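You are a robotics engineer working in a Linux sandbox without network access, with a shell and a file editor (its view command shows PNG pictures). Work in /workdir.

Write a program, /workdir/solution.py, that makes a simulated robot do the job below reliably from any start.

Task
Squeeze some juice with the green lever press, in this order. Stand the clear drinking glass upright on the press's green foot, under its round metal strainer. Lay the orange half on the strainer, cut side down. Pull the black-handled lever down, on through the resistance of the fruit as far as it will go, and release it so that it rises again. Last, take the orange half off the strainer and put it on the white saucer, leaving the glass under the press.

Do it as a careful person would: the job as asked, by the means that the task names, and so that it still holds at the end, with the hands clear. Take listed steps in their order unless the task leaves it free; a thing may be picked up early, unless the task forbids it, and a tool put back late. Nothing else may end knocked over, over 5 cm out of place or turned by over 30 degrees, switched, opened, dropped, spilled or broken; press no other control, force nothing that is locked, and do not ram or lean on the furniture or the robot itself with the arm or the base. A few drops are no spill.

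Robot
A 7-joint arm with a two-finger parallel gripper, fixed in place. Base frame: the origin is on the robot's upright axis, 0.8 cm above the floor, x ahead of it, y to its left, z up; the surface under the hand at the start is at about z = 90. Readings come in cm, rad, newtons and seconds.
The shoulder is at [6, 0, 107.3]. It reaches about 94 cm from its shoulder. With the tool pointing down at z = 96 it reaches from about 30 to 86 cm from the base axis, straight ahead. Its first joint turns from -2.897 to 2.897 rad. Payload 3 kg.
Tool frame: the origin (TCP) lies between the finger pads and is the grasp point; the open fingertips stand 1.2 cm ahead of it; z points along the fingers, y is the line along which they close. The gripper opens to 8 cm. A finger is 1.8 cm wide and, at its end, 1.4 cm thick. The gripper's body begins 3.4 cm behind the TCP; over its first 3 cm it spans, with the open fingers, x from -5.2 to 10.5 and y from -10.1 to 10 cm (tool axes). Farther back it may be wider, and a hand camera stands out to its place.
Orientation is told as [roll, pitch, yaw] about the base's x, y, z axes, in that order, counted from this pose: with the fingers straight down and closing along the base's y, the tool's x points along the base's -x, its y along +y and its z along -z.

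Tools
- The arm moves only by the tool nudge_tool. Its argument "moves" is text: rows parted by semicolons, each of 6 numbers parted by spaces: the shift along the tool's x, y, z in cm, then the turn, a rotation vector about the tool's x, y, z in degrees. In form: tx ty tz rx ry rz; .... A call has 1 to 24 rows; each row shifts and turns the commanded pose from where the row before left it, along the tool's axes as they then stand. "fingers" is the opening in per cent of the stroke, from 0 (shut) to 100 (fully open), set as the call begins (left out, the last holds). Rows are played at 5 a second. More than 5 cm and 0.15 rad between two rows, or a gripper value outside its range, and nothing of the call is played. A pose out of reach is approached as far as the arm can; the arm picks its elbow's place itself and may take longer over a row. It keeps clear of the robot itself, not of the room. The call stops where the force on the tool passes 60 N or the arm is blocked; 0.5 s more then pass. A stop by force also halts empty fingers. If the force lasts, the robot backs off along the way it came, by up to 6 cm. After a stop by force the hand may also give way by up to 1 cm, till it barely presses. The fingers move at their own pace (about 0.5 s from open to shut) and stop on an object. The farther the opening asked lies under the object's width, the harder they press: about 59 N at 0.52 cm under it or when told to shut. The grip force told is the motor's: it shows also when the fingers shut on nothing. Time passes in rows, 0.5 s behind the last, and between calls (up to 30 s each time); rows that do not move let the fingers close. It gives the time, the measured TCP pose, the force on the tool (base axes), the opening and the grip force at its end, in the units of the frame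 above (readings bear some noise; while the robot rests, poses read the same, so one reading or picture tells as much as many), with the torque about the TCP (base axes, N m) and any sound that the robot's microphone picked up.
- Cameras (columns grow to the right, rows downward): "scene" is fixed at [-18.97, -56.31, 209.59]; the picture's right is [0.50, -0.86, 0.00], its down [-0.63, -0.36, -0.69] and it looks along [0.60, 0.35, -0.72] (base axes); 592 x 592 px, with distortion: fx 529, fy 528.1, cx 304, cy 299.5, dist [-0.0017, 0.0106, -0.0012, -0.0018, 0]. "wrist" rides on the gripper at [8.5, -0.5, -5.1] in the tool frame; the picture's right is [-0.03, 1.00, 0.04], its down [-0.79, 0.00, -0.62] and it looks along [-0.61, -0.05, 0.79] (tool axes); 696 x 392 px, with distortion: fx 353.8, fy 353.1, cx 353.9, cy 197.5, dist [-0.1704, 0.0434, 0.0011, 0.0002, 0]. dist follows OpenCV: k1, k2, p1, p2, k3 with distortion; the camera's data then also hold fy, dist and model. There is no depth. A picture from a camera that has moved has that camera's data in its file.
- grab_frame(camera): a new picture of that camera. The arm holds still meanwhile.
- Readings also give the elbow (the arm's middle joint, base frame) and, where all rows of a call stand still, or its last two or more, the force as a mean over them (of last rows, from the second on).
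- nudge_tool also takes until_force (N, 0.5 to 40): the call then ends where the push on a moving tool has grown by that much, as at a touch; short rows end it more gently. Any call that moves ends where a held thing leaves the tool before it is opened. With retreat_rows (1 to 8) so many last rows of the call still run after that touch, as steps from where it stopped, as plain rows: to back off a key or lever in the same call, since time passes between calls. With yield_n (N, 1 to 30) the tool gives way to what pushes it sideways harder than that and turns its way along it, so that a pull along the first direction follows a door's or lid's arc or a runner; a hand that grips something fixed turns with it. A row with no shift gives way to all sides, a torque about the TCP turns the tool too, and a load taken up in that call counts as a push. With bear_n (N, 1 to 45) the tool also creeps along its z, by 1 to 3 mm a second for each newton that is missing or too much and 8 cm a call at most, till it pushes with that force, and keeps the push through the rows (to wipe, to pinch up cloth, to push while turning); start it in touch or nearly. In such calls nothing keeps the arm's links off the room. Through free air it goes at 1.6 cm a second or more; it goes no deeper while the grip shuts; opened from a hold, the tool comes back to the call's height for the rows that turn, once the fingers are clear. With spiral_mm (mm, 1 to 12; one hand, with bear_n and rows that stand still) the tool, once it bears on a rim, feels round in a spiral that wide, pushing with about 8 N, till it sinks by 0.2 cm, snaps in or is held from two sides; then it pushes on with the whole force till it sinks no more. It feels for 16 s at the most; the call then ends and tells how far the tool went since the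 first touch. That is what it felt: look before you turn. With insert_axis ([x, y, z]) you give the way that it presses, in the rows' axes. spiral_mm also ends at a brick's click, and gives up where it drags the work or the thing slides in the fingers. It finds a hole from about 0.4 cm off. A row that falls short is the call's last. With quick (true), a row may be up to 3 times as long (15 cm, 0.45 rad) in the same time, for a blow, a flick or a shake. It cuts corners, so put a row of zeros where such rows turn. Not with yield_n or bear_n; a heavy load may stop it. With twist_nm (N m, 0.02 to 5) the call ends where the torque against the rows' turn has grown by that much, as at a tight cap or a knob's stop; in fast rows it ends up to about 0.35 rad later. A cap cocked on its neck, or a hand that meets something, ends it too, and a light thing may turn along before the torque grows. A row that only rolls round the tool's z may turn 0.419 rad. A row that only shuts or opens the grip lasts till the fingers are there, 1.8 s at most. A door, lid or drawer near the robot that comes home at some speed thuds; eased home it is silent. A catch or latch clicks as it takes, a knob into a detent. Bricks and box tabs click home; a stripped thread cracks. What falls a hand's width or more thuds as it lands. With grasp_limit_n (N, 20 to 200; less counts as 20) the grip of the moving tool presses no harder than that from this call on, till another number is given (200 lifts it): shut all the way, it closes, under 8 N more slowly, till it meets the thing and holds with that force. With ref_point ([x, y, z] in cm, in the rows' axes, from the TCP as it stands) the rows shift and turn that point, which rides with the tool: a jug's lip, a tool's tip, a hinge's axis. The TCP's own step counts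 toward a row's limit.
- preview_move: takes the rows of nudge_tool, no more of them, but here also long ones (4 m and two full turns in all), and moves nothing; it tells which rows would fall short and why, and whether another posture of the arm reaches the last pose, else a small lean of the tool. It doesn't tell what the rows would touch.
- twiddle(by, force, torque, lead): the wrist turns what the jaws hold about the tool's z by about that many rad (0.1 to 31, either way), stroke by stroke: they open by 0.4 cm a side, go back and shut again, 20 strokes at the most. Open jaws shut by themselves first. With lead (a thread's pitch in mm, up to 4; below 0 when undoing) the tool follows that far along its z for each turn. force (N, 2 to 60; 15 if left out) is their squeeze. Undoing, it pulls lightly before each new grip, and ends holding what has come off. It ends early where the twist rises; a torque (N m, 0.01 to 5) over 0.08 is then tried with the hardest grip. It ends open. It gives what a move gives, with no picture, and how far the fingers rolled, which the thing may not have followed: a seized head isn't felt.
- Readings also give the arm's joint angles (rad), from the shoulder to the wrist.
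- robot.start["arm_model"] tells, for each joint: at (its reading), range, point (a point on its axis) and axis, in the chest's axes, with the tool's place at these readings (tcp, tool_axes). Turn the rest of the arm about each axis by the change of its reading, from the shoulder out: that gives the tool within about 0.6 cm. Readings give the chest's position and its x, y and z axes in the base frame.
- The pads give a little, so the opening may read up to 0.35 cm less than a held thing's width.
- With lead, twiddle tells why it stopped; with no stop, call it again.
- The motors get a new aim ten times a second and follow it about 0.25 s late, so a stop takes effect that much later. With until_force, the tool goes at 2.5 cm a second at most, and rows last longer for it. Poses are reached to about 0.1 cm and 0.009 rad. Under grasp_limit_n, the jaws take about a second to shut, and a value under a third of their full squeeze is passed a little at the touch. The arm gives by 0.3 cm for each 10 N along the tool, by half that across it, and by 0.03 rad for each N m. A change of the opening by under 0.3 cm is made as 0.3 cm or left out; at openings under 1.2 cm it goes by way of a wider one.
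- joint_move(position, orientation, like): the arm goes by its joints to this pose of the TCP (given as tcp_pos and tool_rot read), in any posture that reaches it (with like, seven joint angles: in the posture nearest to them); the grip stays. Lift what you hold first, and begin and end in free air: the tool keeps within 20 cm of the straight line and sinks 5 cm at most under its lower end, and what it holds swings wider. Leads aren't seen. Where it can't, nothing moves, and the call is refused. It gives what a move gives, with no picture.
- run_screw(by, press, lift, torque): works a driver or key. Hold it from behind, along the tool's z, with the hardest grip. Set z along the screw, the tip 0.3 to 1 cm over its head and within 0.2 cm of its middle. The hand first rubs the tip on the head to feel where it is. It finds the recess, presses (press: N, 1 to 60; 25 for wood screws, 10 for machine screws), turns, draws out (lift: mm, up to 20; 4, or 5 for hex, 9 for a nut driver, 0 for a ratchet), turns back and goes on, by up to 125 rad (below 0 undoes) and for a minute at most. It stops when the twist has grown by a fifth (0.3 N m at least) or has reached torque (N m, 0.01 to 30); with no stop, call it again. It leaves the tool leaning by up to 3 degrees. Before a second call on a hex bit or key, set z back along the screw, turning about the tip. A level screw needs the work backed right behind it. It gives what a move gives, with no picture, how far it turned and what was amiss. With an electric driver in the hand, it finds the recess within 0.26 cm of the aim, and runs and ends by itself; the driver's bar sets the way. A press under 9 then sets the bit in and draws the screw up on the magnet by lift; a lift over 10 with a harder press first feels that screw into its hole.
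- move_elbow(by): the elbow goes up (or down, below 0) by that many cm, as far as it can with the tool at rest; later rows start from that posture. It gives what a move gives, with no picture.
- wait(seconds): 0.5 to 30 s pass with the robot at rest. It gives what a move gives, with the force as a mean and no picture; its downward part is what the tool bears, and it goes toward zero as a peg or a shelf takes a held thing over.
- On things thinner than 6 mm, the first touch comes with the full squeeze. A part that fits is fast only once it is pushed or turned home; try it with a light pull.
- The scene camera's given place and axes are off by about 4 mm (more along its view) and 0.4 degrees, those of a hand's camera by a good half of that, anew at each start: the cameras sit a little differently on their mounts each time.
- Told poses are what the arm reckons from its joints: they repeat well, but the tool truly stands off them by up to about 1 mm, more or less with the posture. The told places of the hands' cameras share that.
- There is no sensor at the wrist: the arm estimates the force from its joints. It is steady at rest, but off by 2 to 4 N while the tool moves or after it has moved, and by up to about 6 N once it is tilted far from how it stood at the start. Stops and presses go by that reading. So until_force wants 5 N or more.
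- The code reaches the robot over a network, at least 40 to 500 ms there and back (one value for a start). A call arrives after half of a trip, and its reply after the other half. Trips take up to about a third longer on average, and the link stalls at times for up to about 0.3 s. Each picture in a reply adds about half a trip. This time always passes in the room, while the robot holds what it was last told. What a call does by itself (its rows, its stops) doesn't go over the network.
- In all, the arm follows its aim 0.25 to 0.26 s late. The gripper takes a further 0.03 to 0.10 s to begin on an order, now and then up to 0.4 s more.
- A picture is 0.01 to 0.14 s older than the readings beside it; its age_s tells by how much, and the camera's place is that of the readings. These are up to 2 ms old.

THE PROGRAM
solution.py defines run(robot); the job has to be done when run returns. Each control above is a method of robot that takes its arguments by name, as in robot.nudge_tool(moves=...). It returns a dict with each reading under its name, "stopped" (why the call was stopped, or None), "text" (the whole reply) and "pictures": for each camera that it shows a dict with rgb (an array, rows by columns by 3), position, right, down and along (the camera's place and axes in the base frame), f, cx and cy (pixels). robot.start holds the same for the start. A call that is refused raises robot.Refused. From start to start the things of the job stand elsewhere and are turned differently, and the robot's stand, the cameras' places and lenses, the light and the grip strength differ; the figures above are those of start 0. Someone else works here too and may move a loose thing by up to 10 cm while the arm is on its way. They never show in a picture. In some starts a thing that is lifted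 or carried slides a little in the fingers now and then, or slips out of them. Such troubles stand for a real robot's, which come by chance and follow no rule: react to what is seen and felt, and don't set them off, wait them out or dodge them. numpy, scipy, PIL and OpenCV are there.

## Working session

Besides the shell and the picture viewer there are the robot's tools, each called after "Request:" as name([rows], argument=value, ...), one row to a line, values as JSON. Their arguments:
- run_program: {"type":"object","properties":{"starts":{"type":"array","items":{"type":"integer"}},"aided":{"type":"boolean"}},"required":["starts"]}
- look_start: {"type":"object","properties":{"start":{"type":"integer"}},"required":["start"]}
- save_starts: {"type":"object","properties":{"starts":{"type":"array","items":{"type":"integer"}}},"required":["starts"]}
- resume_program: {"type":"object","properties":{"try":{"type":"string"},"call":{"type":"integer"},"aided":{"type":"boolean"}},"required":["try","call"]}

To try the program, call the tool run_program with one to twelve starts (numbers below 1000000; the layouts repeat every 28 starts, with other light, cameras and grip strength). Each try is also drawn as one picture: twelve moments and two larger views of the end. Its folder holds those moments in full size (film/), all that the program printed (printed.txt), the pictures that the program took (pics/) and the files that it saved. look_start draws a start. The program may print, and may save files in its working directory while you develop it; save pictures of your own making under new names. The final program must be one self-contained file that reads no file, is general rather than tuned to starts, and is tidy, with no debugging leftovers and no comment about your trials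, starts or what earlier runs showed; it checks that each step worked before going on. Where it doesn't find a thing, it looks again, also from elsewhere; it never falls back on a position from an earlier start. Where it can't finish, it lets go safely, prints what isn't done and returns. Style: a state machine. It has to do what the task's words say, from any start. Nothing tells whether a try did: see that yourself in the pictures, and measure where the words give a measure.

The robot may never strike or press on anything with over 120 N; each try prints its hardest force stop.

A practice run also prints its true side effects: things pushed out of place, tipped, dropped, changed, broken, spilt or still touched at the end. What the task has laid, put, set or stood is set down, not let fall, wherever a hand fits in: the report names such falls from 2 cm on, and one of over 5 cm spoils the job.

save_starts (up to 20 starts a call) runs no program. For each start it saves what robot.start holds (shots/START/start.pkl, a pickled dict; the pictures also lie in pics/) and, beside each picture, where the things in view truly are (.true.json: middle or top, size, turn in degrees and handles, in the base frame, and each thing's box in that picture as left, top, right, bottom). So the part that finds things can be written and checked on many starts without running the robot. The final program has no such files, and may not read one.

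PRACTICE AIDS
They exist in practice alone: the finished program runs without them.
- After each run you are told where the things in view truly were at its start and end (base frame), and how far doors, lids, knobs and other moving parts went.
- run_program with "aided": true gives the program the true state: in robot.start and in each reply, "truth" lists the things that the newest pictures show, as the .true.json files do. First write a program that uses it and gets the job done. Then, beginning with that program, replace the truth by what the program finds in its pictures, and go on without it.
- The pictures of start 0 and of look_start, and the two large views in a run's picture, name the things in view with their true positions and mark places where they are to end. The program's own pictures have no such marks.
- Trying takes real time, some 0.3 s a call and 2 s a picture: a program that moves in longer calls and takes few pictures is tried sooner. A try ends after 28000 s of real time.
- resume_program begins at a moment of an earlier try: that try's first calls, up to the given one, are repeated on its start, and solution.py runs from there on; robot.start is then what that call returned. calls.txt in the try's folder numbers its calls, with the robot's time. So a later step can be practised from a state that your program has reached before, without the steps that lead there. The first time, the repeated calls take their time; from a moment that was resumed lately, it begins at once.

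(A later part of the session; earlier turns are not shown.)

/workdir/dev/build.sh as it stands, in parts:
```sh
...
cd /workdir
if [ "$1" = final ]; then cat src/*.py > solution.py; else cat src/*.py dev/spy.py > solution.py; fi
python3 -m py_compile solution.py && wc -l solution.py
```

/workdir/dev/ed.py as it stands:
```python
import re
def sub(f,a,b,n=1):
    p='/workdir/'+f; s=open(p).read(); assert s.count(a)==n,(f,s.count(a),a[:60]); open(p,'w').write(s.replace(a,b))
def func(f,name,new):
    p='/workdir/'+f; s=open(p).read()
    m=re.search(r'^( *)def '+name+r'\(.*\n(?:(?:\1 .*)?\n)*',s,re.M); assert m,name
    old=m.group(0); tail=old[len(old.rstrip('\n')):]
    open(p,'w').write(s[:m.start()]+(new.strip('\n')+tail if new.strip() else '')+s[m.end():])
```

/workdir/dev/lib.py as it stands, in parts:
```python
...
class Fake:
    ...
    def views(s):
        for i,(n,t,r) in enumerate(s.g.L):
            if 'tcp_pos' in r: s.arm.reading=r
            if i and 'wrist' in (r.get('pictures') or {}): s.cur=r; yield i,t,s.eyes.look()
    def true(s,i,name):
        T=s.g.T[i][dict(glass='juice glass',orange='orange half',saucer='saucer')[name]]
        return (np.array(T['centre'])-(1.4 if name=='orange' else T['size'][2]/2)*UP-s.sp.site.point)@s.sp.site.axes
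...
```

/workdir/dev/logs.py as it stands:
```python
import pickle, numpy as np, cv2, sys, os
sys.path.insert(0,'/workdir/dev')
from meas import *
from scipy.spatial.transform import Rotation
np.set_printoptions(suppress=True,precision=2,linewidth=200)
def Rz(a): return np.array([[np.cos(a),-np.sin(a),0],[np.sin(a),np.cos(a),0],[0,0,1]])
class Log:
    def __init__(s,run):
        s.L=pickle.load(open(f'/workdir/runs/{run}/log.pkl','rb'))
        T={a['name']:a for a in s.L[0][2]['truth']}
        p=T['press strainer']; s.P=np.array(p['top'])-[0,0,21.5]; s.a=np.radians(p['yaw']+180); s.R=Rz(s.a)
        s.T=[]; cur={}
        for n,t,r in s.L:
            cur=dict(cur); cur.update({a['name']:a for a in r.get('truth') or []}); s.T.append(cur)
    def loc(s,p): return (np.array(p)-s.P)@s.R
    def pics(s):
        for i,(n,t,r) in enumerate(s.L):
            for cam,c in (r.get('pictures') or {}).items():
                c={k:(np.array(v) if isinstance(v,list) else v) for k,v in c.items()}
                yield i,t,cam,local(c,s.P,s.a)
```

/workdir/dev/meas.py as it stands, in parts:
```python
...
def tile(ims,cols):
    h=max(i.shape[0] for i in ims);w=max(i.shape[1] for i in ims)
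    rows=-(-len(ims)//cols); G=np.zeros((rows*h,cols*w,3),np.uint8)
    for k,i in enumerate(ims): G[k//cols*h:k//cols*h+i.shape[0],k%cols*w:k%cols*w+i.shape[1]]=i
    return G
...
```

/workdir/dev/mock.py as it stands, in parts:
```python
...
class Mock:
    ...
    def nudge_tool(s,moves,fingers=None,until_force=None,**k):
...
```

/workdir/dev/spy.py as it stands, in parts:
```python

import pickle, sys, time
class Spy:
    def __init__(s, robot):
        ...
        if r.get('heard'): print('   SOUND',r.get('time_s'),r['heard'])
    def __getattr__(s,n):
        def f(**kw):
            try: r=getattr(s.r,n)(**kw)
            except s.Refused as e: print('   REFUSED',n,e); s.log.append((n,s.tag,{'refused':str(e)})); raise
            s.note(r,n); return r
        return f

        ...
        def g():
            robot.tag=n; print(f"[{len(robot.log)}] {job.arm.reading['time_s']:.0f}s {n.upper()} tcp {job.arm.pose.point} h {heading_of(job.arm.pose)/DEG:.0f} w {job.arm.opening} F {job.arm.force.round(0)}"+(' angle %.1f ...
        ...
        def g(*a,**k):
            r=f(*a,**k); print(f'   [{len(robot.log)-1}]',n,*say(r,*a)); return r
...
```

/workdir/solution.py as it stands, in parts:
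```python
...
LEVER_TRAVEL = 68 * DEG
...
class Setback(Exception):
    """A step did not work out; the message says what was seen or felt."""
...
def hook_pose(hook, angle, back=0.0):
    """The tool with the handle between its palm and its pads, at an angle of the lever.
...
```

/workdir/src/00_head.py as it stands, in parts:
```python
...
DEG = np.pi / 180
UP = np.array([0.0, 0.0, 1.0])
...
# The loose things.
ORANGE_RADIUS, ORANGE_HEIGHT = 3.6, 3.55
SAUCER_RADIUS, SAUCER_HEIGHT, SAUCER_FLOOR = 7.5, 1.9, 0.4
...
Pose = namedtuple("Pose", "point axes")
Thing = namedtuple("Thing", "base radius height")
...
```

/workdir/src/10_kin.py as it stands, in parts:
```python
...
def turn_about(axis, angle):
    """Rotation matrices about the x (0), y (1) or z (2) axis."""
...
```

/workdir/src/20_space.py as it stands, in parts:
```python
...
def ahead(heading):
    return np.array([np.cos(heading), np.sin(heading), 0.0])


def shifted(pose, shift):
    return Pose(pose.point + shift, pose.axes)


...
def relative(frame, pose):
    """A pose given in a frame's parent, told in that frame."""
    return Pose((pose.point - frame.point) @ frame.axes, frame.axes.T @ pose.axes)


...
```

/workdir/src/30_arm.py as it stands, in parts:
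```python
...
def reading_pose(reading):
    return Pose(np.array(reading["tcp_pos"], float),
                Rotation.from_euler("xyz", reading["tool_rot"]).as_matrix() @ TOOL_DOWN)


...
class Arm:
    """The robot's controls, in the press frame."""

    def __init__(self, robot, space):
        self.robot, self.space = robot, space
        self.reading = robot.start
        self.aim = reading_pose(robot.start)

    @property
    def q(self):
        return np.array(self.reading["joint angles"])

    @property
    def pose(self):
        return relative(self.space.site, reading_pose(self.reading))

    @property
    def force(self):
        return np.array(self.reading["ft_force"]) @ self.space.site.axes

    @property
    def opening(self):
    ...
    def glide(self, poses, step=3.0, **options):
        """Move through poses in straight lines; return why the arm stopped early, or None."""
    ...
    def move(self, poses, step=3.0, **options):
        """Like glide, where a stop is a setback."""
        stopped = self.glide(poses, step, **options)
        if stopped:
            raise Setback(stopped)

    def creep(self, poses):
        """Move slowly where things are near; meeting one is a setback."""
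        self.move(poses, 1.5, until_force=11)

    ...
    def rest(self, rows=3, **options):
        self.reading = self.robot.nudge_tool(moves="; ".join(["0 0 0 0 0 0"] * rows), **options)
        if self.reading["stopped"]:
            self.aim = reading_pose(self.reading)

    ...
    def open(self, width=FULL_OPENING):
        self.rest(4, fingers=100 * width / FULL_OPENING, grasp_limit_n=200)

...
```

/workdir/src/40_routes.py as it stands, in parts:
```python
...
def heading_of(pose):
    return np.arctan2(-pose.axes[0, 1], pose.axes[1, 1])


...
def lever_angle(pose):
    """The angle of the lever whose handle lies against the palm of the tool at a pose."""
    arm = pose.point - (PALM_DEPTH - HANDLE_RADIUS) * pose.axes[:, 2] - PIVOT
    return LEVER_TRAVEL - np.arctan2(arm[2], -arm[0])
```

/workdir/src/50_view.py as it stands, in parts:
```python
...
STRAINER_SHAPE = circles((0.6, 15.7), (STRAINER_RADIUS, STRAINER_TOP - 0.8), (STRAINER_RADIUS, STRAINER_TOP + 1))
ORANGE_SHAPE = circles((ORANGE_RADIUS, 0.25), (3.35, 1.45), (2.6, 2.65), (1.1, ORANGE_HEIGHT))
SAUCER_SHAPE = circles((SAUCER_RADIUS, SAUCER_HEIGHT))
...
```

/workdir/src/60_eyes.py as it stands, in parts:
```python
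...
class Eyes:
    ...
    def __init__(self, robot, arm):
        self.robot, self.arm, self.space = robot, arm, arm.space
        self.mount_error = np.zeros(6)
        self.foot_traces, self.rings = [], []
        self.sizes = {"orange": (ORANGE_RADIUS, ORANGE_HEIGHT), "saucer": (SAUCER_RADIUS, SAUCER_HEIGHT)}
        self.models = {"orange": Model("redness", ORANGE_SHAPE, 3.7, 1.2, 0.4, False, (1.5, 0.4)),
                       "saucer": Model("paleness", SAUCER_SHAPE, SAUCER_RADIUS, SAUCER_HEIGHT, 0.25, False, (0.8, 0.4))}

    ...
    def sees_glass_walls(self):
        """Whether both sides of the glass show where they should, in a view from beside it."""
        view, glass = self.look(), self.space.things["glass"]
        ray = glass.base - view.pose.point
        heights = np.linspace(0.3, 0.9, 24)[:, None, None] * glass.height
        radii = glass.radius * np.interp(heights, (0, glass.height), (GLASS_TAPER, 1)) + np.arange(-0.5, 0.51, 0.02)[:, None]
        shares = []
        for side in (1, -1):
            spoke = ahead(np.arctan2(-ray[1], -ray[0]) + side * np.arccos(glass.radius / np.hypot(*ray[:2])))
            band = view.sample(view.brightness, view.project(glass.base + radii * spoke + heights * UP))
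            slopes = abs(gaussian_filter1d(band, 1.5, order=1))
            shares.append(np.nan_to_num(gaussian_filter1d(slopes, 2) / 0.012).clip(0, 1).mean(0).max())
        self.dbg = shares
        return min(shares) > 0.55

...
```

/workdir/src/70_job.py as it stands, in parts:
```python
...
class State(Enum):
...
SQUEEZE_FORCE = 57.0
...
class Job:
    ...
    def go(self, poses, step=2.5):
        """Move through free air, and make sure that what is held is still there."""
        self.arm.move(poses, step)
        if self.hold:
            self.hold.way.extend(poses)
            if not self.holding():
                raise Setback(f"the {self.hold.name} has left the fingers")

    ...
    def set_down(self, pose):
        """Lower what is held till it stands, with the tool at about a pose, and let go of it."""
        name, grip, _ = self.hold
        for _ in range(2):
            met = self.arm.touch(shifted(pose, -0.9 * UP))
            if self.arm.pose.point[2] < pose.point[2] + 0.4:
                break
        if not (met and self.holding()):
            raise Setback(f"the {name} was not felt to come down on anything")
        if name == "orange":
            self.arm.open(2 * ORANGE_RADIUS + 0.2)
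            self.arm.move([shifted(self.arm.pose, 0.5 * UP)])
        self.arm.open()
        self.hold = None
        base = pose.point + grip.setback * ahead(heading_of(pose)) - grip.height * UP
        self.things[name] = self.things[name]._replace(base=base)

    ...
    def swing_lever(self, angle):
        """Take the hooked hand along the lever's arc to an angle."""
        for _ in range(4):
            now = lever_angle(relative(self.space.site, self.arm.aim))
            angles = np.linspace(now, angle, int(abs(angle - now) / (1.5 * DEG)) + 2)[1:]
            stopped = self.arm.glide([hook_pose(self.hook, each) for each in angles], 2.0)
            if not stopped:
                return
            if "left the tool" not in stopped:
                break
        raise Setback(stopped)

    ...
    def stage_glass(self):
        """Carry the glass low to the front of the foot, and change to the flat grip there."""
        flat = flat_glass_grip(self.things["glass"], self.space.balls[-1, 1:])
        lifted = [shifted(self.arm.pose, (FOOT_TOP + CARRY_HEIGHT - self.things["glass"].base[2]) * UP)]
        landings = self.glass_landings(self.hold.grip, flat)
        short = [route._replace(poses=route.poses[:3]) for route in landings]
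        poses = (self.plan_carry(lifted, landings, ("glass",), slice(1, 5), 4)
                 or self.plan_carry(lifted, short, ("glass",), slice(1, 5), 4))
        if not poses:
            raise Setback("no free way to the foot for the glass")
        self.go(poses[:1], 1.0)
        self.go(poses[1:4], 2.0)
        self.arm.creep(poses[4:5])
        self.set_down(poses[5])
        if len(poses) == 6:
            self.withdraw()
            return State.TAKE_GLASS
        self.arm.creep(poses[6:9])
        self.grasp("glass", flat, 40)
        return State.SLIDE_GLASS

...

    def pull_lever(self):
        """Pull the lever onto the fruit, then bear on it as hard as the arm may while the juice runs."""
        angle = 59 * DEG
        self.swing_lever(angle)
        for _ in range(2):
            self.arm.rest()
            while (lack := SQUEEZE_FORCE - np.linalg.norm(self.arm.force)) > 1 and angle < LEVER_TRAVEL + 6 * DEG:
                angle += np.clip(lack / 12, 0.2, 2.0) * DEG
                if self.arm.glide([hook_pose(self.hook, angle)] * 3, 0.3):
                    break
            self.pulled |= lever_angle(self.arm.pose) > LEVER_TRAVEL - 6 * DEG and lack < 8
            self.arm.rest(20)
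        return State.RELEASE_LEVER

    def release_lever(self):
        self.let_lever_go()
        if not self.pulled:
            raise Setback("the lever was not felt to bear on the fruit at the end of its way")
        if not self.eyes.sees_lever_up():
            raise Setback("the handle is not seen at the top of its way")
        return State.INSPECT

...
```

```bash
cd /workdir && cat > dev/slides.py <<'E'
import sys,glob; sys.path.insert(0,'/workdir/dev')
from lib import *
for run in sys.argv[1:]:
    try: g=Log(run.split('/')[-1])
    except Exception as e: continue
    last=None
    for i,(n,t,r) in enumerate(g.L):
        if 'tcp_pos' not in r or 'gripper_force' not in r or 'ft_force' not in r: continue
        if 'left the' in (r['stopped'] or '') and last: print(run,i,t,'LEFT',last[0],'t since grasp %.1f'%(r['time_s']-t0),'hand moved',g.loc(r['tcp_pos'])-p0)
        if r['gripper_force']>5 and 4.8<r['gripper_width']<7.9:
            p=reading_pose(r); tr={x['name']:x for x in r.get('truth') or []}
            name=min(('juice glass','orange half'),key=lambda k:np.linalg.norm(g.T[i][k]['centre']-p.point))
            if name not in tr: continue
            d=(tr[name]['centre']-p.point)@turn_about(2,heading_of(p))
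            if not last: t0=r['time_s']; p0=g.loc(r['tcp_pos'])
            elif np.linalg.norm(d-last[1])>0.27 and not r['stopped']: print(run,i,t,name,'slide',d-last[1],'tilt',tr[name].get('tilt'),'t %.1f'%(r['time_s']-t0),r['gripper_width'])
            last=(name,d)
        else: last=None
E
python3 dev/slides.py runs/00[3-9]* runs/01*
```

```text
runs/009_start1 19 take glass LEFT juice glass t since grasp 1.6 hand moved [ 0.02 -0.02  3.95]
runs/013_start1 35 stage_glass LEFT juice glass t since grasp 4.1 hand moved [ 7.24 10.71  3.53]
runs/013_start3 47 slide_glass juice glass slide [-0.19 -0.02 -0.61] tilt 0 t 3.3 6.73
```

```bash
cd /workdir && cat > /tmp/e.py <<'E'
import sys; sys.path.insert(0,'/workdir/dev')
from ed import *
S='src/20_space.py'; J='src/70_job.py'; A='src/30_arm.py'
sub('src/00_head.py','ORANGE_RADIUS, ORANGE_HEIGHT = 3.6, 3.55','ORANGE_RADIUS, ORANGE_HEIGHT = 3.7, 3.55')
sub('src/50_view.py','(ORANGE_RADIUS, 0.25), (3.35, 1.45), (2.6, 2.65), (1.1, ORANGE_HEIGHT)','(ORANGE_RADIUS, 0.2), (3.55, 1.2), (2.9, 2.45), (1.2, ORANGE_HEIGHT)')
sub('src/60_eyes.py','ORANGE_SHAPE, 3.7, 1.2','ORANGE_SHAPE, ORANGE_RADIUS, 1.2')
sub(J,'''            self.arm.open(2 * ORANGE_RADIUS + 0.2)
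            self.arm.move([shifted(self.arm.pose, 0.5 * UP)])
''','''            # The fingertips are down in a dish here: they rise a little before each bit that they spread.
            eased = shifted(pose, (max(self.arm.pose.point[2] - pose.point[2], 0) + 0.35) * UP)
            self.arm.move([eased])
            self.arm.open(2 * ORANGE_RADIUS + 0.1)
            self.arm.move([shifted(eased, 0.6 * UP)])
''')
sub(J,'''        self.go(poses[1:4], 2.0)
        self.arm.creep(poses[4:5])
''','''        self.go(poses[1:5], 1.8)
''')
E
python3 /tmp/e.py && dev/build.sh
```

```text
1418 solution.py
```

Request:
run_program(starts=[1,3,4,14,17,19,20,23,26,27], aided=true)

```text
start 1: the program ran to its end; ended at 267 s after 146 calls; force stops 0; side effects: none; picture: runs/015_start1/film.png
truly, at the start (base frame, cm): juice glass middle [41.1, -6.6, 94.4], turned 96.0 degrees; foot of the orange press top [59.3, 19.8, 90.6], turned 178.0 degrees; orange half middle [38.1, 40.9, 90.6]; press strainer top [59.3, 19.8, 110.7], turned 178.0 degrees; orange press lever middle [63.0, 19.7, 130.8], turned to -0.0 degrees (shut 0.0, open 68.0); saucer middle [61.9, 36.3, 90.2], turned -178.0 degrees; carbonator clamp lever middle [62.2, -18.3, 124.4], turned to 0.0 degrees (shut 0.0, open 60.0); gas cylinder valve middle [69.1, -27.5, 120.9], turned to 0.0 degrees (shut 0.0, open 90.0); gas key middle [65.2, -11.9, 100.2], slid to -0.0 (shut 0.0, open 0.4)
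truly, at the end (base frame, cm): juice glass middle [59.3, 19.1, 95.8], turned 76.0 degrees; foot of the orange press top [59.3, 19.8, 90.6], turned 178.0 degrees; orange half middle [61.8, 36.5, 91.1]; press strainer top [59.3, 19.8, 110.7], turned 178.0 degrees; orange press lever middle [63.0, 19.7, 130.8], turned to -0.0 degrees (shut 0.0, open 68.0); saucer middle [61.9, 36.3, 90.2], turned -178.0 degrees; nut mill run key middle [56.1, 56.4, 104.2], slid to -0.0 (shut 0.0, open 0.4); carbonator clamp lever middle [62.2, -18.3, 124.4], turned to 0.0 degrees (shut 0.0, open 60.0); gas key middle [65.2, -11.9, 100.2], slid to -0.0 (shut 0.0, open 0.4)
truly, parts that move: orange press lever turns from 0 (shut) to 68 (open) degrees: -0 at the start, -0 to 66 on the way, -0 at the end; carbonator clamp lever turns from 0 (shut) to 60 (open) degrees: 0 at the start, 0 to 0 on the way, 0 at the end; gas cylinder valve turns from 0 (shut) to 90 (open) degrees: 0 at the start, 0 to 0 on the way, 0 at the end; gas key slides from 0 (shut) to 4 (open) mm: -0 at the start, -0 to -0 on the way, -0 at the end; nut mill run key slides from 0 (shut) to 4 (open) mm: -0 at the start, -0 to -0 on the way, -0 at the end; nut hopper lid turns from 0 (shut) to 100 (open) degrees: -0 at the start, -0 to -0 on the way, -0 at the end; nut butter mill power switch turns from -25 (shut) to 25 (open) degrees: -25 at the start, -25 to -25 on the way, -25 at the end; top label drawer slides from 0 (shut) to 400 (open) mm: 0 at the start, 0 to 0 on the way, 0 at the end
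Done: the juice is in the glass under the press, and the orange half is on the saucer.

start 3: the program ran to its end; ended at 331 s after 199 calls; force stops 1, the hardest at 60 N; side effects: none; picture: runs/015_start3/film.png
truly, at the start (base frame, cm): juice glass middle [45.6, 11.4, 94.4], turned 6.0 degrees; foot of the orange press top [37.4, 50.5, 90.6], turned -139.0 degrees; orange half middle [8.7, 52.0, 90.6]; press strainer top [37.4, 50.5, 110.7], turned -139.0 degrees; orange press lever middle [40.1, 52.8, 130.8], turned to -0.0 degrees (shut 0.0, open 68.0); saucer middle [27.0, 65.5, 90.2], turned -140.0 degrees; carbonator clamp lever middle [65.1, 24.3, 124.3], turned to 0.0 degrees (shut 0.0, open 60.0); gas cylinder valve middle [76.4, 22.1, 120.8], turned to 0.0 degrees (shut 0.0, open 90.0); table water bottle middle [66.7, -1.6, 99.2], turned -35.0 degrees; farm milk bottle middle [70.0, -12.5, 97.7], turned -49.0 degrees
truly, at the end (base frame, cm): juice glass middle [37.9, 49.7, 95.8], turned -25.0 degrees; foot of the orange press top [37.4, 50.5, 90.6], turned -139.0 degrees; orange half middle [26.8, 65.4, 91.0]; press strainer top [37.4, 50.5, 110.7], turned -139.0 degrees; orange press lever middle [40.1, 52.8, 130.8], turned to -0.0 degrees (shut 0.0, open 68.0); saucer middle [27.1, 65.8, 90.2], turned -140.0 degrees; carbonator clamp lever middle [65.1, 24.3, 124.3], turned to 0.0 degrees (shut 0.0, open 60.0); gas key middle [63.0, 31.0, 100.2], slid to -0.0 (shut 0.0, open 0.4)
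truly, parts that move: orange press lever turns from 0 (shut) to 68 (open) degrees: -0 at the start, -0 to 65.3 on the way, -0 at the end; carbonator clamp lever turns from 0 (shut) to 60 (open) degrees: 0 at the start, 0 to 0 on the way, 0 at the end; gas cylinder valve turns from 0 (shut) to 90 (open) degrees: 0 at the start, 0 to 0 on the way, 0 at the end; gas key slides from 0 (shut) to 4 (open) mm: -0 at the start, -0 to -0 on the way, -0 at the end; nut mill run key slides from 0 (shut) to 4 (open) mm: -0 at the start, -0 to -0 on the way, -0 at the end; nut hopper lid turns from 0 (shut) to 100 (open) degrees: -0 at the start, -0 to -0 on the way, -0 at the end; nut butter mill power switch turns from -25 (shut) to 25 (open) degrees: -25 at the start, -25 to -25 on the way, -25 at the end; top label drawer slides from 0 (shut) to 400 (open) mm: 0 at the start, 0 to 0 on the way, 0 at the end
STAGE_GLASS: stopped in row 4: the held thing left the tool; the commanded pose is now the measured one
Done: the juice is in the glass under the press, and the orange half is on the saucer.

start 4: the program ran to its end; ended at 297 s after 147 calls; force stops 0; side effects: none; picture: runs/015_start4/film.png
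truly, at the start (base frame, cm): juice glass middle [51.6, 32.1, 95.4], turned 9.0 degrees; foot of the orange press top [39.5, 44.9, 91.8], turned -139.0 degrees; orange half middle [10.7, 45.5, 91.8]; press strainer top [39.5, 44.9, 111.8], turned -139.0 degrees; orange press lever middle [42.2, 47.3, 131.9], turned to -0.0 degrees (shut 0.0, open 68.0); saucer middle [25.8, 60.9, 91.3], turned 71.0 degrees; carbonator clamp lever middle [67.5, 19.0, 125.5], turned to 0.0 degrees (shut 0.0, open 60.0); gas cylinder valve middle [78.7, 16.9, 122.0], turned to 0.0 degrees (shut 0.0, open 90.0); table water bottle middle [66.7, -13.5, 100.3], turned -57.0 degrees; farm milk bottle middle [72.6, -17.8, 98.8], turned -49.0 degrees; gas key middle [65.3, 25.7, 101.4], slid to -0.0 (shut 0.0, open 0.4)
truly, at the end (base frame, cm): juice glass middle [39.8, 44.2, 96.8], turned 69.0 degrees; orange half middle [25.5, 60.9, 92.2]; press strainer top [39.5, 44.9, 111.8], turned -139.0 degrees; orange press lever middle [42.2, 47.3, 131.9], turned to -0.0 degrees (shut 0.0, open 68.0); saucer middle [25.9, 61.0, 91.3], turned 72.0 degrees; nut mill run key middle [12.2, 69.6, 105.4], slid to -0.0 (shut 0.0, open 0.4); carbonator clamp lever middle [67.5, 19.0, 125.5], turned to 0.0 degrees (shut 0.0, open 60.0); gas key middle [65.3, 25.7, 101.4], slid to -0.0 (shut 0.0, open 0.4)
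truly, parts that move: orange press lever turns from 0 (shut) to 68 (open) degrees: -0 at the start, -0 to 65.9 on the way, -0 at the end; carbonator clamp lever turns from 0 (shut) to 60 (open) degrees: 0 at the start, 0 to 0 on the way, 0 at the end; gas cylinder valve turns from 0 (shut) to 90 (open) degrees: 0 at the start, 0 to 0 on the way, 0 at the end; gas key slides from 0 (shut) to 4 (open) mm: -0 at the start, -0 to -0 on the way, -0 at the end; nut mill run key slides from 0 (shut) to 4 (open) mm: -0 at the start, -0 to -0 on the way, -0 at the end; nut hopper lid turns from 0 (shut) to 100 (open) degrees: -0 at the start, -0 to -0 on the way, -0 at the end; nut butter mill power switch turns from -25 (shut) to 25 (open) degrees: -25 at the start, -25 to -25 on the way, -25 at the end; top label drawer slides from 0 (shut) to 400 (open) mm: 0 at the start, 0 to 0 on the way, 0 at the end
Done: the juice is in the glass under the press, and the orange half is on the saucer.

start 14: the program ran to its end; ended at 250 s after 155 calls; force stops 0; side effects: none; picture: runs/015_start14/film.png
truly, at the start (base frame, cm): juice glass middle [50.9, 22.9, 95.0], turned 22.0 degrees; foot of the orange press top [41.7, 44.3, 91.5], turned -140.0 degrees; orange half middle [11.8, 44.9, 91.5]; press strainer top [41.7, 44.3, 111.6], turned -140.0 degrees; orange press lever middle [44.4, 46.6, 131.6], turned to -0.0 degrees (shut 0.0, open 68.0); saucer middle [25.5, 58.6, 91.0], turned 61.0 degrees; carbonator clamp lever middle [68.9, 17.6, 125.2], turned to 0.0 degrees (shut 0.0, open 60.0); table water bottle middle [61.1, -11.3, 100.1], turned -35.0 degrees; gas cylinder valve middle [80.2, 15.2, 121.7], turned to 0.0 degrees (shut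 0.0, open 90.0); farm milk bottle middle [73.1, -19.3, 98.6], turned -50.0 degrees; gas key middle [67.0, 24.4, 101.1], slid to -0.0 (shut 0.0, open 0.4)
truly, at the end (base frame, cm): juice glass middle [41.8, 43.7, 96.4], turned 71.0 degrees; foot of the orange press top [41.7, 44.3, 91.5], turned -140.0 degrees; orange half middle [25.4, 58.5, 91.9]; press strainer top [41.7, 44.3, 111.6], turned -140.0 degrees; orange press lever middle [44.4, 46.6, 131.6], turned to -0.0 degrees (shut 0.0, open 68.0); saucer middle [25.5, 58.8, 91.0], turned 61.0 degrees; nut mill run key middle [15.0, 69.6, 105.1], slid to -0.0 (shut 0.0, open 0.4); carbonator clamp lever middle [68.9, 17.6, 125.2], turned to 0.0 degrees (shut 0.0, open 60.0); gas key middle [67.0, 24.4, 101.1], slid to -0.0 (shut 0.0, open 0.4)
truly, parts that move: orange press lever turns from 0 (shut) to 68 (open) degrees: -0 at the start, -0 to 65 on the way, -0 at the end; carbonator clamp lever turns from 0 (shut) to 60 (open) degrees: 0 at the start, 0 to 0 on the way, 0 at the end; gas cylinder valve turns from 0 (shut) to 90 (open) degrees: 0 at the start, 0 to 0 on the way, 0 at the end; gas key slides from 0 (shut) to 4 (open) mm: -0 at the start, -0 to -0 on the way, -0 at the end; nut mill run key slides from 0 (shut) to 4 (open) mm: -0 at the start, -0 to -0 on the way, -0 at the end; nut hopper lid turns from 0 (shut) to 100 (open) degrees: -0 at the start, -0 to -0 on the way, -0 at the end; nut butter mill power switch turns from -25 (shut) to 25 (open) degrees: -25 at the start, -25 to -25 on the way, -25 at the end; top label drawer slides from 0 (shut) to 400 (open) mm: 0 at the start, 0 to 0 on the way, 0 at the end
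Done: the juice is in the glass under the press, and the orange half is on the saucer.

start 17: the program ran to its end; ended at 250 s after 151 calls; force stops 0; side effects: none; picture: runs/015_start17/film.png
truly, at the start (base frame, cm): juice glass middle [44.6, 31.7, 94.5], turned 1.0 degrees; foot of the orange press top [34.3, 55.9, 91.1], turned -129.0 degrees; orange half middle [6.5, 51.3, 91.1]; press strainer top [34.3, 55.9, 111.2], turned -129.0 degrees; orange press lever middle [36.6, 58.7, 131.3], turned to -0.0 degrees (shut 0.0, open 68.0); saucer middle [21.2, 68.4, 90.7], turned 117.0 degrees; carbonator clamp lever middle [66.3, 35.0, 124.9], turned to 0.0 degrees (shut 0.0, open 60.0); table water bottle middle [64.6, -0.2, 99.7], turned -62.0 degrees; gas cylinder valve middle [77.7, 34.8, 121.4], turned to 0.0 degrees (shut 0.0, open 90.0); farm milk bottle middle [77.5, -0.4, 98.2], turned -39.0 degrees
truly, at the end (base frame, cm): juice glass middle [34.3, 55.4, 95.9], turned 1.0 degrees; orange half middle [21.3, 68.1, 91.5]; press strainer top [34.3, 55.9, 111.2], turned -129.0 degrees; orange press lever middle [36.6, 58.7, 131.3], turned to -0.0 degrees (shut 0.0, open 68.0); saucer middle [21.2, 68.5, 90.7], turned 117.0 degrees; nut mill run key middle [3.3, 75.6, 104.7], slid to -0.0 (shut 0.0, open 0.4); carbonator clamp lever middle [66.3, 35.0, 124.9], turned to 0.0 degrees (shut 0.0, open 60.0); gas key middle [63.0, 41.3, 100.7], slid to -0.0 (shut 0.0, open 0.4)
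truly, parts that move: orange press lever turns from 0 (shut) to 68 (open) degrees: -0 at the start, -0 to 65.2 on the way, -0 at the end; carbonator clamp lever turns from 0 (shut) to 60 (open) degrees: 0 at the start, 0 to 0 on the way, 0 at the end; gas cylinder valve turns from 0 (shut) to 90 (open) degrees: 0 at the start, 0 to 0 on the way, 0 at the end; gas key slides from 0 (shut) to 4 (open) mm: -0 at the start, -0 to -0 on the way, -0 at the end; nut mill run key slides from 0 (shut) to 4 (open) mm: -0 at the start, -0 to -0 on the way, -0 at the end; nut hopper lid turns from 0 (shut) to 100 (open) degrees: -0 at the start, -0 to -0 on the way, -0 at the end; nut butter mill power switch turns from -25 (shut) to 25 (open) degrees: -25 at the start, -25 to -25 on the way, -25 at the end; top label drawer slides from 0 (shut) to 400 (open) mm: 0 at the start, 0 to 0 on the way, 0 at the end
Done: the juice is in the glass under the press, and the orange half is on the saucer.

start 19: the program ran to its end; ended at 236 s after 147 calls; force stops 0; side effects: none; picture: runs/015_start19/film.png
truly, at the start (base frame, cm): juice glass middle [48.8, 7.9, 94.1], turned 98.0 degrees; foot of the orange press top [63.2, -9.9, 90.6], turned 141.0 degrees; orange half middle [59.1, 20.6, 90.6]; press strainer top [63.2, -9.9, 110.7], turned 141.0 degrees; orange press lever middle [66.0, -12.2, 130.7], turned to -0.0 degrees (shut 0.0, open 68.0); saucer middle [81.2, 5.0, 90.1], turned 10.0 degrees; nut mill run key middle [82.8, 21.2, 104.2], slid to -0.0 (shut 0.0, open 0.4); carbonator clamp lever middle [42.4, -42.0, 124.3], turned to 0.0 degrees (shut 0.0, open 60.0)
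truly, at the end (base frame, cm): juice glass middle [62.6, -10.3, 95.5], turned 59.0 degrees; foot of the orange press top [63.2, -9.9, 90.6], turned 141.0 degrees; orange half middle [81.1, 5.2, 91.0]; press strainer top [63.2, -9.9, 110.7], turned 141.0 degrees; orange press lever middle [66.0, -12.2, 130.7], turned to -0.0 degrees (shut 0.0, open 68.0); saucer middle [81.3, 5.0, 90.1], turned 11.0 degrees; nut mill run key middle [82.8, 21.2, 104.2], slid to -0.0 (shut 0.0, open 0.4); carbonator clamp lever middle [42.4, -42.0, 124.3], turned to 0.0 degrees (shut 0.0, open 60.0); gas key middle [48.7, -38.7, 100.2], slid to -0.0 (shut 0.0, open 0.4)
truly, parts that move: orange press lever turns from 0 (shut) to 68 (open) degrees: -0 at the start, -0 to 66.7 on the way, -0 at the end; nut mill run key slides from 0 (shut) to 4 (open) mm: -0 at the start, -0 to -0 on the way, -0 at the end; carbonator clamp lever turns from 0 (shut) to 60 (open) degrees: 0 at the start, 0 to 0 on the way, 0 at the end; nut hopper lid turns from 0 (shut) to 100 (open) degrees: -0 at the start, -0 to -0 on the way, -0 at the end; nut butter mill power switch turns from -25 (shut) to 25 (open) degrees: -25 at the start, -25 to -25 on the way, -25 at the end; gas key slides from 0 (shut) to 4 (open) mm: -0 at the start, -0 to -0 on the way, -0 at the end; top label drawer slides from 0 (shut) to 400 (open) mm: 0 at the start, 0 to 0 on the way, 0 at the end
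Done: the juice is in the glass under the press, and the orange half is on the saucer.

start 20: the program ran to its end; ended at 261 s after 150 calls; force stops 0; side effects: none; picture: runs/015_start20/film.png
truly, at the start (base frame, cm): juice glass middle [52.6, -2.9, 96.0], turned 42.0 degrees; foot of the orange press top [46.5, 39.6, 92.2], turned -136.0 degrees; orange half middle [17.6, 38.0, 92.2]; press strainer top [46.5, 39.6, 112.2], turned -136.0 degrees; orange press lever middle [49.1, 42.1, 132.3], turned to -0.0 degrees (shut 0.0, open 68.0); saucer middle [40.5, 57.0, 91.7], turned 9.0 degrees; carbonator clamp lever middle [75.9, 15.2, 125.9], turned to 0.0 degrees (shut 0.0, open 60.0); gas cylinder valve middle [87.3, 13.7, 122.4], turned to 0.0 degrees (shut 0.0, open 90.0); gas key middle [73.4, 21.8, 101.8], slid to -0.0 (shut 0.0, open 0.4); table water bottle middle [75.4, -10.9, 100.7], turned -79.0 degrees
truly, at the end (base frame, cm): juice glass middle [46.9, 38.6, 97.4], turned 50.0 degrees; foot of the orange press top [46.5, 39.6, 92.2], turned -136.0 degrees; orange half middle [40.3, 57.1, 92.6]; press strainer top [46.5, 39.6, 112.2], turned -136.0 degrees; orange press lever middle [49.1, 42.1, 132.3], turned to -0.0 degrees (shut 0.0, open 68.0); saucer middle [40.4, 57.1, 91.7], turned 9.0 degrees; nut mill run key middle [17.9, 62.6, 105.8], slid to -0.0 (shut 0.0, open 0.4); carbonator clamp lever middle [75.9, 15.2, 125.9], turned to 0.0 degrees (shut 0.0, open 60.0); gas key middle [73.4, 21.8, 101.8], slid to -0.0 (shut 0.0, open 0.4)
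truly, parts that move: orange press lever turns from 0 (shut) to 68 (open) degrees: -0 at the start, -0 to 64.8 on the way, -0 at the end; carbonator clamp lever turns from 0 (shut) to 60 (open) degrees: 0 at the start, 0 to 0 on the way, 0 at the end; gas cylinder valve turns from 0 (shut) to 90 (open) degrees: 0 at the start, 0 to 0 on the way, 0 at the end; gas key slides from 0 (shut) to 4 (open) mm: -0 at the start, -0 to -0 on the way, -0 at the end; nut mill run key slides from 0 (shut) to 4 (open) mm: -0 at the start, -0 to -0 on the way, -0 at the end; nut hopper lid turns from 0 (shut) to 100 (open) degrees: -0 at the start, -0 to -0 on the way, -0 at the end; nut butter mill power switch turns from -25 (shut) to 25 (open) degrees: -25 at the start, -25 to -25 on the way, -25 at the end; top label drawer slides from 0 (shut) to 400 (open) mm: 0 at the start, 0 to 0 on the way, 0 at the end
Done: the juice is in the glass under the press, and the orange half is on the saucer.

start 23: the program ran to its end; ended at 262 s after 146 calls; force stops 0; side effects: none; picture: runs/015_start23/film.png
truly, at the start (base frame, cm): juice glass middle [57.4, 0.6, 95.5], turned 25.0 degrees; foot of the orange press top [58.8, 18.5, 91.9], turned -175.0 degrees; orange half middle [35.6, 35.3, 91.9]; press strainer top [58.8, 18.5, 112.0], turned -175.0 degrees; orange press lever middle [62.4, 18.8, 132.1], turned to -0.0 degrees (shut 0.0, open 68.0); saucer middle [71.7, 41.3, 91.5], turned -69.0 degrees; carbonator clamp lever middle [66.3, -19.0, 125.6], turned to 0.0 degrees (shut 0.0, open 60.0); gas cylinder valve middle [74.2, -27.3, 122.2], turned to 0.0 degrees (shut 0.0, open 90.0); gas key middle [68.5, -12.2, 101.5], slid to -0.0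 (shut 0.0, open 0.4)
truly, at the end (base frame, cm): juice glass middle [58.6, 17.7, 96.9], turned 45.0 degrees; orange half middle [71.4, 41.3, 92.3]; press strainer top [58.8, 18.5, 112.0], turned -175.0 degrees; orange press lever middle [62.4, 18.8, 132.1], turned to -0.0 degrees (shut 0.0, open 68.0); saucer middle [71.7, 41.3, 91.5], turned -69.0 degrees; nut mill run key middle [51.1, 54.4, 105.5], slid to -0.0 (shut 0.0, open 0.4); carbonator clamp lever middle [66.3, -19.0, 125.6], turned to 0.0 degrees (shut 0.0, open 60.0); gas key middle [68.5, -12.2, 101.5], slid to -0.0 (shut 0.0, open 0.4)
truly, parts that move: orange press lever turns from 0 (shut) to 68 (open) degrees: -0 at the start, -0 to 65.7 on the way, -0 at the end; carbonator clamp lever turns from 0 (shut) to 60 (open) degrees: 0 at the start, 0 to 0 on the way, 0 at the end; gas cylinder valve turns from 0 (shut) to 90 (open) degrees: 0 at the start, 0 to 0 on the way, 0 at the end; gas key slides from 0 (shut) to 4 (open) mm: -0 at the start, -0 to -0 on the way, -0 at the end; nut mill run key slides from 0 (shut) to 4 (open) mm: -0 at the start, -0 to -0 on the way, -0 at the end; nut hopper lid turns from 0 (shut) to 100 (open) degrees: -0 at the start, -0 to -0 on the way, -0 at the end; nut butter mill power switch turns from -25 (shut) to 25 (open) degrees: -25 at the start, -25 to -25 on the way, -25 at the end; top label drawer slides from 0 (shut) to 400 (open) mm: 0 at the start, 0 to 0 on the way, 0 at the end
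Done: the juice is in the glass under the press, and the orange half is on the saucer.

start 26: the program ran to its end; ended at 236 s after 143 calls; force stops 0; side effects: none; picture: runs/015_start26/film.png
truly, at the start (base frame, cm): juice glass middle [45.1, 21.4, 96.0], turned -99.0 degrees; foot of the orange press top [61.6, 15.9, 92.4], turned 179.0 degrees; orange half middle [41.4, 35.1, 92.4]; press strainer top [61.6, 15.9, 112.5], turned 179.0 degrees; orange press lever middle [65.2, 15.8, 132.5], turned to -0.0 degrees (shut 0.0, open 68.0); saucer middle [75.2, 36.5, 91.9], turned 77.0 degrees; carbonator clamp lever middle [65.0, -22.2, 126.1], turned to 0.0 degrees (shut 0.0, open 60.0); gas cylinder valve middle [72.0, -31.3, 122.6], turned to 0.0 degrees (shut 0.0, open 90.0); gas key middle [68.0, -15.7, 102.0], slid to -0.0 (shut 0.0, open 0.4)
truly, at the end (base frame, cm): juice glass middle [61.2, 15.2, 97.4], turned -89.0 degrees; foot of the orange press top [61.6, 15.9, 92.4], turned 179.0 degrees; orange half middle [75.0, 36.7, 92.8]; press strainer top [61.6, 15.9, 112.5], turned 179.0 degrees; orange press lever middle [65.2, 15.8, 132.5], turned to -0.0 degrees (shut 0.0, open 68.0); saucer middle [75.2, 36.6, 91.9], turned 76.0 degrees; nut mill run key middle [57.8, 52.4, 106.0], slid to -0.0 (shut 0.0, open 0.4); carbonator clamp lever middle [65.0, -22.2, 126.1], turned to 0.0 degrees (shut 0.0, open 60.0); gas key middle [68.0, -15.7, 102.0], slid to -0.0 (shut 0.0, open 0.4)
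truly, parts that move: orange press lever turns from 0 (shut) to 68 (open) degrees: -0 at the start, -0 to 65.1 on the way, -0 at the end; carbonator clamp lever turns from 0 (shut) to 60 (open) degrees: 0 at the start, 0 to 0 on the way, 0 at the end; gas cylinder valve turns from 0 (shut) to 90 (open) degrees: 0 at the start, 0 to 0 on the way, 0 at the end; gas key slides from 0 (shut) to 4 (open) mm: -0 at the start, -0 to -0 on the way, -0 at the end; nut mill run key slides from 0 (shut) to 4 (open) mm: -0 at the start, -0 to -0 on the way, -0 at the end; nut hopper lid turns from 0 (shut) to 100 (open) degrees: -0 at the start, -0 to -0 on the way, -0 at the end; nut butter mill power switch turns from -25 (shut) to 25 (open) degrees: -25 at the start, -25 to -25 on the way, -25 at the end; top label drawer slides from 0 (shut) to 400 (open) mm: 0 at the start, 0 to 0 on the way, 0 at the end
Done: the juice is in the glass under the press, and the orange half is on the saucer.

start 27: the program ran to its end; ended at 252 s after 151 calls; force stops 0; side effects: none; picture: runs/015_start27/film.png
truly, at the start (base frame, cm): juice glass middle [35.1, 13.9, 94.0], turned 105.0 degrees; foot of the orange press top [54.0, 39.6, 90.7], turned 177.0 degrees; orange half middle [34.6, 59.9, 90.7]; press strainer top [54.0, 39.6, 110.8], turned 177.0 degrees; orange press lever middle [57.6, 39.4, 130.8], turned to -0.0 degrees (shut 0.0, open 68.0); saucer middle [49.6, 58.4, 90.2], turned -13.0 degrees; carbonator clamp lever middle [55.8, 1.5, 124.4], turned to 0.0 degrees (shut 0.0, open 60.0); gas cylinder valve middle [62.4, -7.9, 120.9], turned to 0.0 degrees (shut 0.0, open 90.0); gas key middle [59.0, 7.8, 100.3], slid to -0.0 (shut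 0.0, open 0.4)
truly, at the end (base frame, cm): juice glass middle [53.8, 39.1, 95.4], turned -55.0 degrees; foot of the orange press top [54.0, 39.6, 90.7], turned 177.0 degrees; orange half middle [49.5, 58.2, 91.1]; press strainer top [54.0, 39.6, 110.8], turned 177.0 degrees; orange press lever middle [57.6, 39.4, 130.8], turned to -0.0 degrees (shut 0.0, open 68.0); saucer middle [49.7, 58.4, 90.2], turned -14.0 degrees; nut mill run key middle [51.7, 76.3, 104.3], slid to -0.0 (shut 0.0, open 0.4); carbonator clamp lever middle [55.8, 1.5, 124.4], turned to 0.0 degrees (shut 0.0, open 60.0); gas key middle [59.0, 7.8, 100.3], slid to -0.0 (shut 0.0, open 0.4)
truly, parts that move: orange press lever turns from 0 (shut) to 68 (open) degrees: -0 at the start, -0 to 65.9 on the way, -0 at the end; carbonator clamp lever turns from 0 (shut) to 60 (open) degrees: 0 at the start, 0 to 0 on the way, 0 at the end; gas cylinder valve turns from 0 (shut) to 90 (open) degrees: 0 at the start, 0 to 0 on the way, 0 at the end; gas key slides from 0 (shut) to 4 (open) mm: -0 at the start, -0 to -0 on the way, -0 at the end; nut mill run key slides from 0 (shut) to 4 (open) mm: -0 at the start, -0 to -0 on the way, -0 at the end; nut hopper lid turns from 0 (shut) to 100 (open) degrees: -0 at the start, -0 to -0 on the way, -0 at the end; nut butter mill power switch turns from -25 (shut) to 25 (open) degrees: -25 at the start, -25 to -25 on the way, -25 at the end; top label drawer slides from 0 (shut) to 400 (open) mm: 0 at the start, 0 to 0 on the way, 0 at the end
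Done: the juice is in the glass under the press, and the orange half is on the saucer.
```

```bash
cd /workdir && cp -r src src_v1 && python3 dev/digest.py runs/015* | cut -c1-700; python3 dev/slides.py runs/015*
```

```text
015_start1 pull F [ -0. -12.  57.] angle 65.8
015_start14 SURVEY[20] saucer sh 1.0 e 0.72 | TAKE_GLASS[28] glass sh 0.7 e 0.09 moved [-6.51, -22.56, 0.0]->[-2.77, -19.01, 0.0] | pull F [  5. -13.  56.] angle 64.9
015_start17 SURVEY[21] saucer sh 1.0 e 0.64 | SURVEY[21] orange sh 1.0 e 0.64 | pull F [  2. -16.  54.] angle 65.1
015_start19 SURVEY[20] saucer sh 1.0 e 0.63 | pull F [ 1. -4. 56.] angle 66.2
015_start20 HOOK_LEVER REFUSED joint_move it found no way there; nothing moved | pull F [  2. -17.  54.] angle 64.4
015_start23 pull F [ -0. -10.  57.] angle 65.6
015_start26 pull F [  1. -13.  54.] angle 64.7
015_start27 pull F [ 1. -9. 55.] angle 65.5
015_start3 SURVEY[21] glass sh 0 e 0 | STAGE_GLASS   STOP nudge_tool 63.4 stopped in row 4: the held thing left the tool; the commanded pose is n | STAGE_GLASS STAGE_GLASS: stopped in row 4: the held thing left the tool; the commanded pose is now the measured one | PULL_LEVER   STOP nudge_tool 261.4 stopped in row 3: the force on the tool passed its limit at 60 N (the  | pull F [ 2. -2. 36.] angle 62.8
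015_start4 pull F [  3. -14.  55.] angle 65.5
runs/015_start20 41 slide_glass juice glass slide [-0.36 -0.04 -0.63] tilt 0 t 3.3 7.11
runs/015_start3 42 stage_glass LEFT juice glass t since grasp 2.9 hand moved [ 0.04 -0.01  3.47]
runs/015_start3 93 slide_glass juice glass slide [-0.29 -0.04 -0.64] tilt 0 t 3.3 6.53
```

```bash
cd /workdir && python3 - <<'E'
import sys,glob; sys.path.insert(0,'dev')
from lib import *
for run in ('015_start3','015_start20','015_start19'):
    g=Log(run); print(run)
    print(' '.join('%.0fs:%.1f/%.0fN'%(r['time_s'],lever_angle(relative(Pose(g.P,g.R),reading_pose(r)))/DEG,np.linalg.norm(r['ft_force']))+('!' if r['stopped'] else '') for i,(n,t,r) in enumerate(g.L) if t in('pull_lever','release_lever') and 'ft_force' in r and n!='grab_frame'))
    print({k:v for k,v in g.T[-1]['juice glass'].items() if k not in('box','centre','top')})
print([r['stopped'] for n,t,r in Log('015_start3').L if t=='pull_lever' and r['stopped']])
E
```

```text
015_start3
235s:34.2/21N 239s:57.2/25N 240s:57.2/25N 242s:59.1/26N 245s:61.1/29N 247s:62.4/35N 248s:63.6/44N 250s:64.3/49N 252s:64.7/52N 253s:65.0/55N 254s:65.2/56N 259s:65.1/55N 260s:65.1/55N 261s:62.9/36N! 266s:62.8/36N 272s:29.4/20N 276s:2.4/13N 278s:2.4/7N 280s:-0.2/4N
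{'name': 'juice glass', 'size': [6.8, 6.5, 10.4], 'yaw': -25.0, 'tilt': 0, 'foot_top_z': [90.6, 101.0]}
015_start20
162s:34.2/22N 166s:57.4/31N 167s:57.4/31N 169s:59.2/30N 172s:60.9/32N 174s:62.4/39N 175s:63.5/46N 177s:64.0/52N 178s:64.3/54N 179s:64.5/55N 181s:64.7/57N 185s:64.7/57N 186s:64.7/57N 191s:64.7/57N 197s:31.9/19N 202s:1.7/14N 204s:1.8/3N 206s:-1.2/4N
{'name': 'juice glass', 'size': [7.3, 7.0, 10.5], 'yaw': 50.0, 'tilt': 0, 'foot_top_z': [92.1, 102.7]}
015_start19
142s:34.9/12N 146s:58.5/9N 147s:58.5/9N 149s:60.5/9N 151s:62.1/14N 153s:63.4/22N 155s:64.7/32N 157s:65.8/43N 159s:66.3/49N 160s:66.5/54N 161s:66.6/56N 166s:66.6/56N 167s:66.6/56N 172s:66.6/56N 177s:34.5/5N 182s:2.0/2N 184s:1.9/2N 186s:-1.2/1N
{'name': 'juice glass', 'size': [6.7, 6.3, 9.8], 'yaw': 59.0, 'tilt': 0, 'foot_top_z': [90.6, 100.4]}
['stopped in row 3: the force on the tool passed its limit at 60 N (the readings are from after the stop); the commanded pose is now the measured one']
```

```bash
cd /workdir && cat > /tmp/t5.py <<'E'
import sys; sys.path.insert(0,'/workdir/dev')
from lib import *
ims=[]; R={d:[] for d in (0,0.3,1.2,2.5,5,9)}; rng=np.random.default_rng(0)
for run in sorted(glob.glob('runs/01[45]*')):
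    f=Fake(run[5:]); f.sp.site=Pose(f.g.P,f.g.R)
    for i,t,v in f.views():
        if t=='take_glass' and f.arm.pose.point[2]<13.5:
            T=f.g.T[0]['juice glass']; tr=f.true(i,'glass')
            for d in R:
                for k in range(6):
                    f.sp.things['glass']=Thing(tr+d*ahead(rng.uniform(0,7)),T['size'][0]/2,T['size'][2]); f.eyes.sees_glass_walls(); R[d].append(min(f.eyes.dbg))
            ims.append(cv2.resize(v.picture['rgb'][...,::-1],None,fx=.5,fy=.5,interpolation=cv2.INTER_AREA))
for d in R: print(d,np.percentile(R[d],[0,10,50,90,100]),(np.array(R[d])>.55).mean(),(np.array(R[d])>.8).mean())
cv2.imwrite('v/a.png',tile(ims[:6],3))
E
python3 /tmp/t5.py 2>&1 | tail -7
```

```text
0 [0.87 0.88 0.97 1.   1.  ] 1.0 1.0
0.3 [0.57 0.88 0.98 1.   1.  ] 1.0 0.9298245614035088
1.2 [0.16 0.28 0.52 1.   1.  ] 0.42105263157894735 0.2719298245614035
2.5 [0.1  0.22 0.36 0.82 1.  ] 0.23684210526315788 0.10526315789473684
5 [0.09 0.26 0.42 0.65 0.84] 0.21929824561403508 0.008771929824561403
9 [0.   0.   0.18 0.56 0.85] 0.10526315789473684 0.008771929824561403
```

View /workdir/v/a.png

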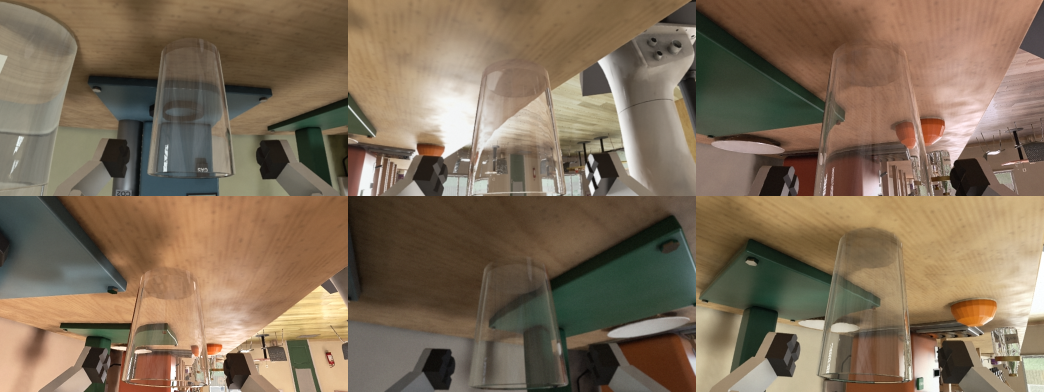

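```bash
cd /workdir && cat > /tmp/e.py <<'E'
import sys; sys.path.insert(0,'/workdir/dev')
from ed import *
S='src/20_space.py'; J='src/70_job.py'; A='src/30_arm.py'
sub('src/60_eyes.py','''        self.dbg = shares
        return min(shares) > 0.55''','''        return min(shares) > 0.75''')
func(J,'pull_lever','''
    def pull_lever(self):
        """Pull the lever onto the fruit, then bear on it as hard as the arm may while the juice runs."""
        self.swing_lever(LEVER_TRAVEL - 9 * DEG)
        force = SQUEEZE_FORCE
        for _ in range(2):
            self.arm.rest()
            while (lack := force - np.linalg.norm(self.arm.force)) > 1.5:
                angle = lever_angle(self.arm.aimed_pose) + np.clip(lack / 12, 0.15, 2.0) * DEG
                if angle > LEVER_TRAVEL + 6 * DEG:
                    raise Setback("the lever is not felt to bear on anything")
                if self.arm.glide([hook_pose(self.hook, angle)] * 3, 0.3):
                    force -= 2
            self.pulled |= lever_angle(self.arm.pose) > LEVER_TRAVEL - 6 * DEG
            self.arm.rest(20)
        return State.RELEASE_LEVER
''')
sub(J,'raise Setback("the lever was not felt to bear on the fruit at the end of its way")','raise Setback("the lever stopped short of the end of its way")')
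sub(J,'lever_angle(relative(self.space.site, self.arm.aim))','lever_angle(self.arm.aimed_pose)')
sub(A,'''    @property
    def force(self):''','''    @property
    def aimed_pose(self):
        return relative(self.space.site, self.aim)

    @property
    def force(self):''')
sub('dev/spy.py','''            try: r=getattr(s.r,n)(**kw)
''','''            try: r=s.sabotage(kw) if n=='nudge_tool' and EXP.get('drop')==s.tag and 'fingers' not in kw else getattr(s.r,n)(**kw)
''')
sub('dev/spy.py','''    def __getattr__(s,n):''','''    def sabotage(s,kw):
        rows=kw['moves'].split(';')
        if len(rows)<EXP['row']: EXP['row']-=len(rows); return s.r.nudge_tool(**kw)
        EXP['drop']=None; s.r.nudge_tool(**dict(kw,moves=';'.join(rows[:EXP['row']]))); s.r.nudge_tool(moves='0 0 0 0 0 0',fingers=100)
        r=dict(s.r.nudge_tool(moves='0 0 0 0 0 0',fingers=0)); r['stopped']='stopped: the held thing left the tool (forced)'; return r
    def __getattr__(s,n):''')
sub('dev/spy.py','import pickle, sys, time\n','import pickle, sys, time, random\nEXP={}\n')
sub('dev/build.sh','> solution.py; fi','> solution.py; echo "$1" >> solution.py; fi')
E
python3 /tmp/e.py && dev/build.sh "EXP=dict(drop=random.SystemRandom().choice(['load_orange','serve_orange']),row=random.SystemRandom().randint(4,32)); SQUEEZE_FORCE=45"
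```

```text
1430 solution.py
```

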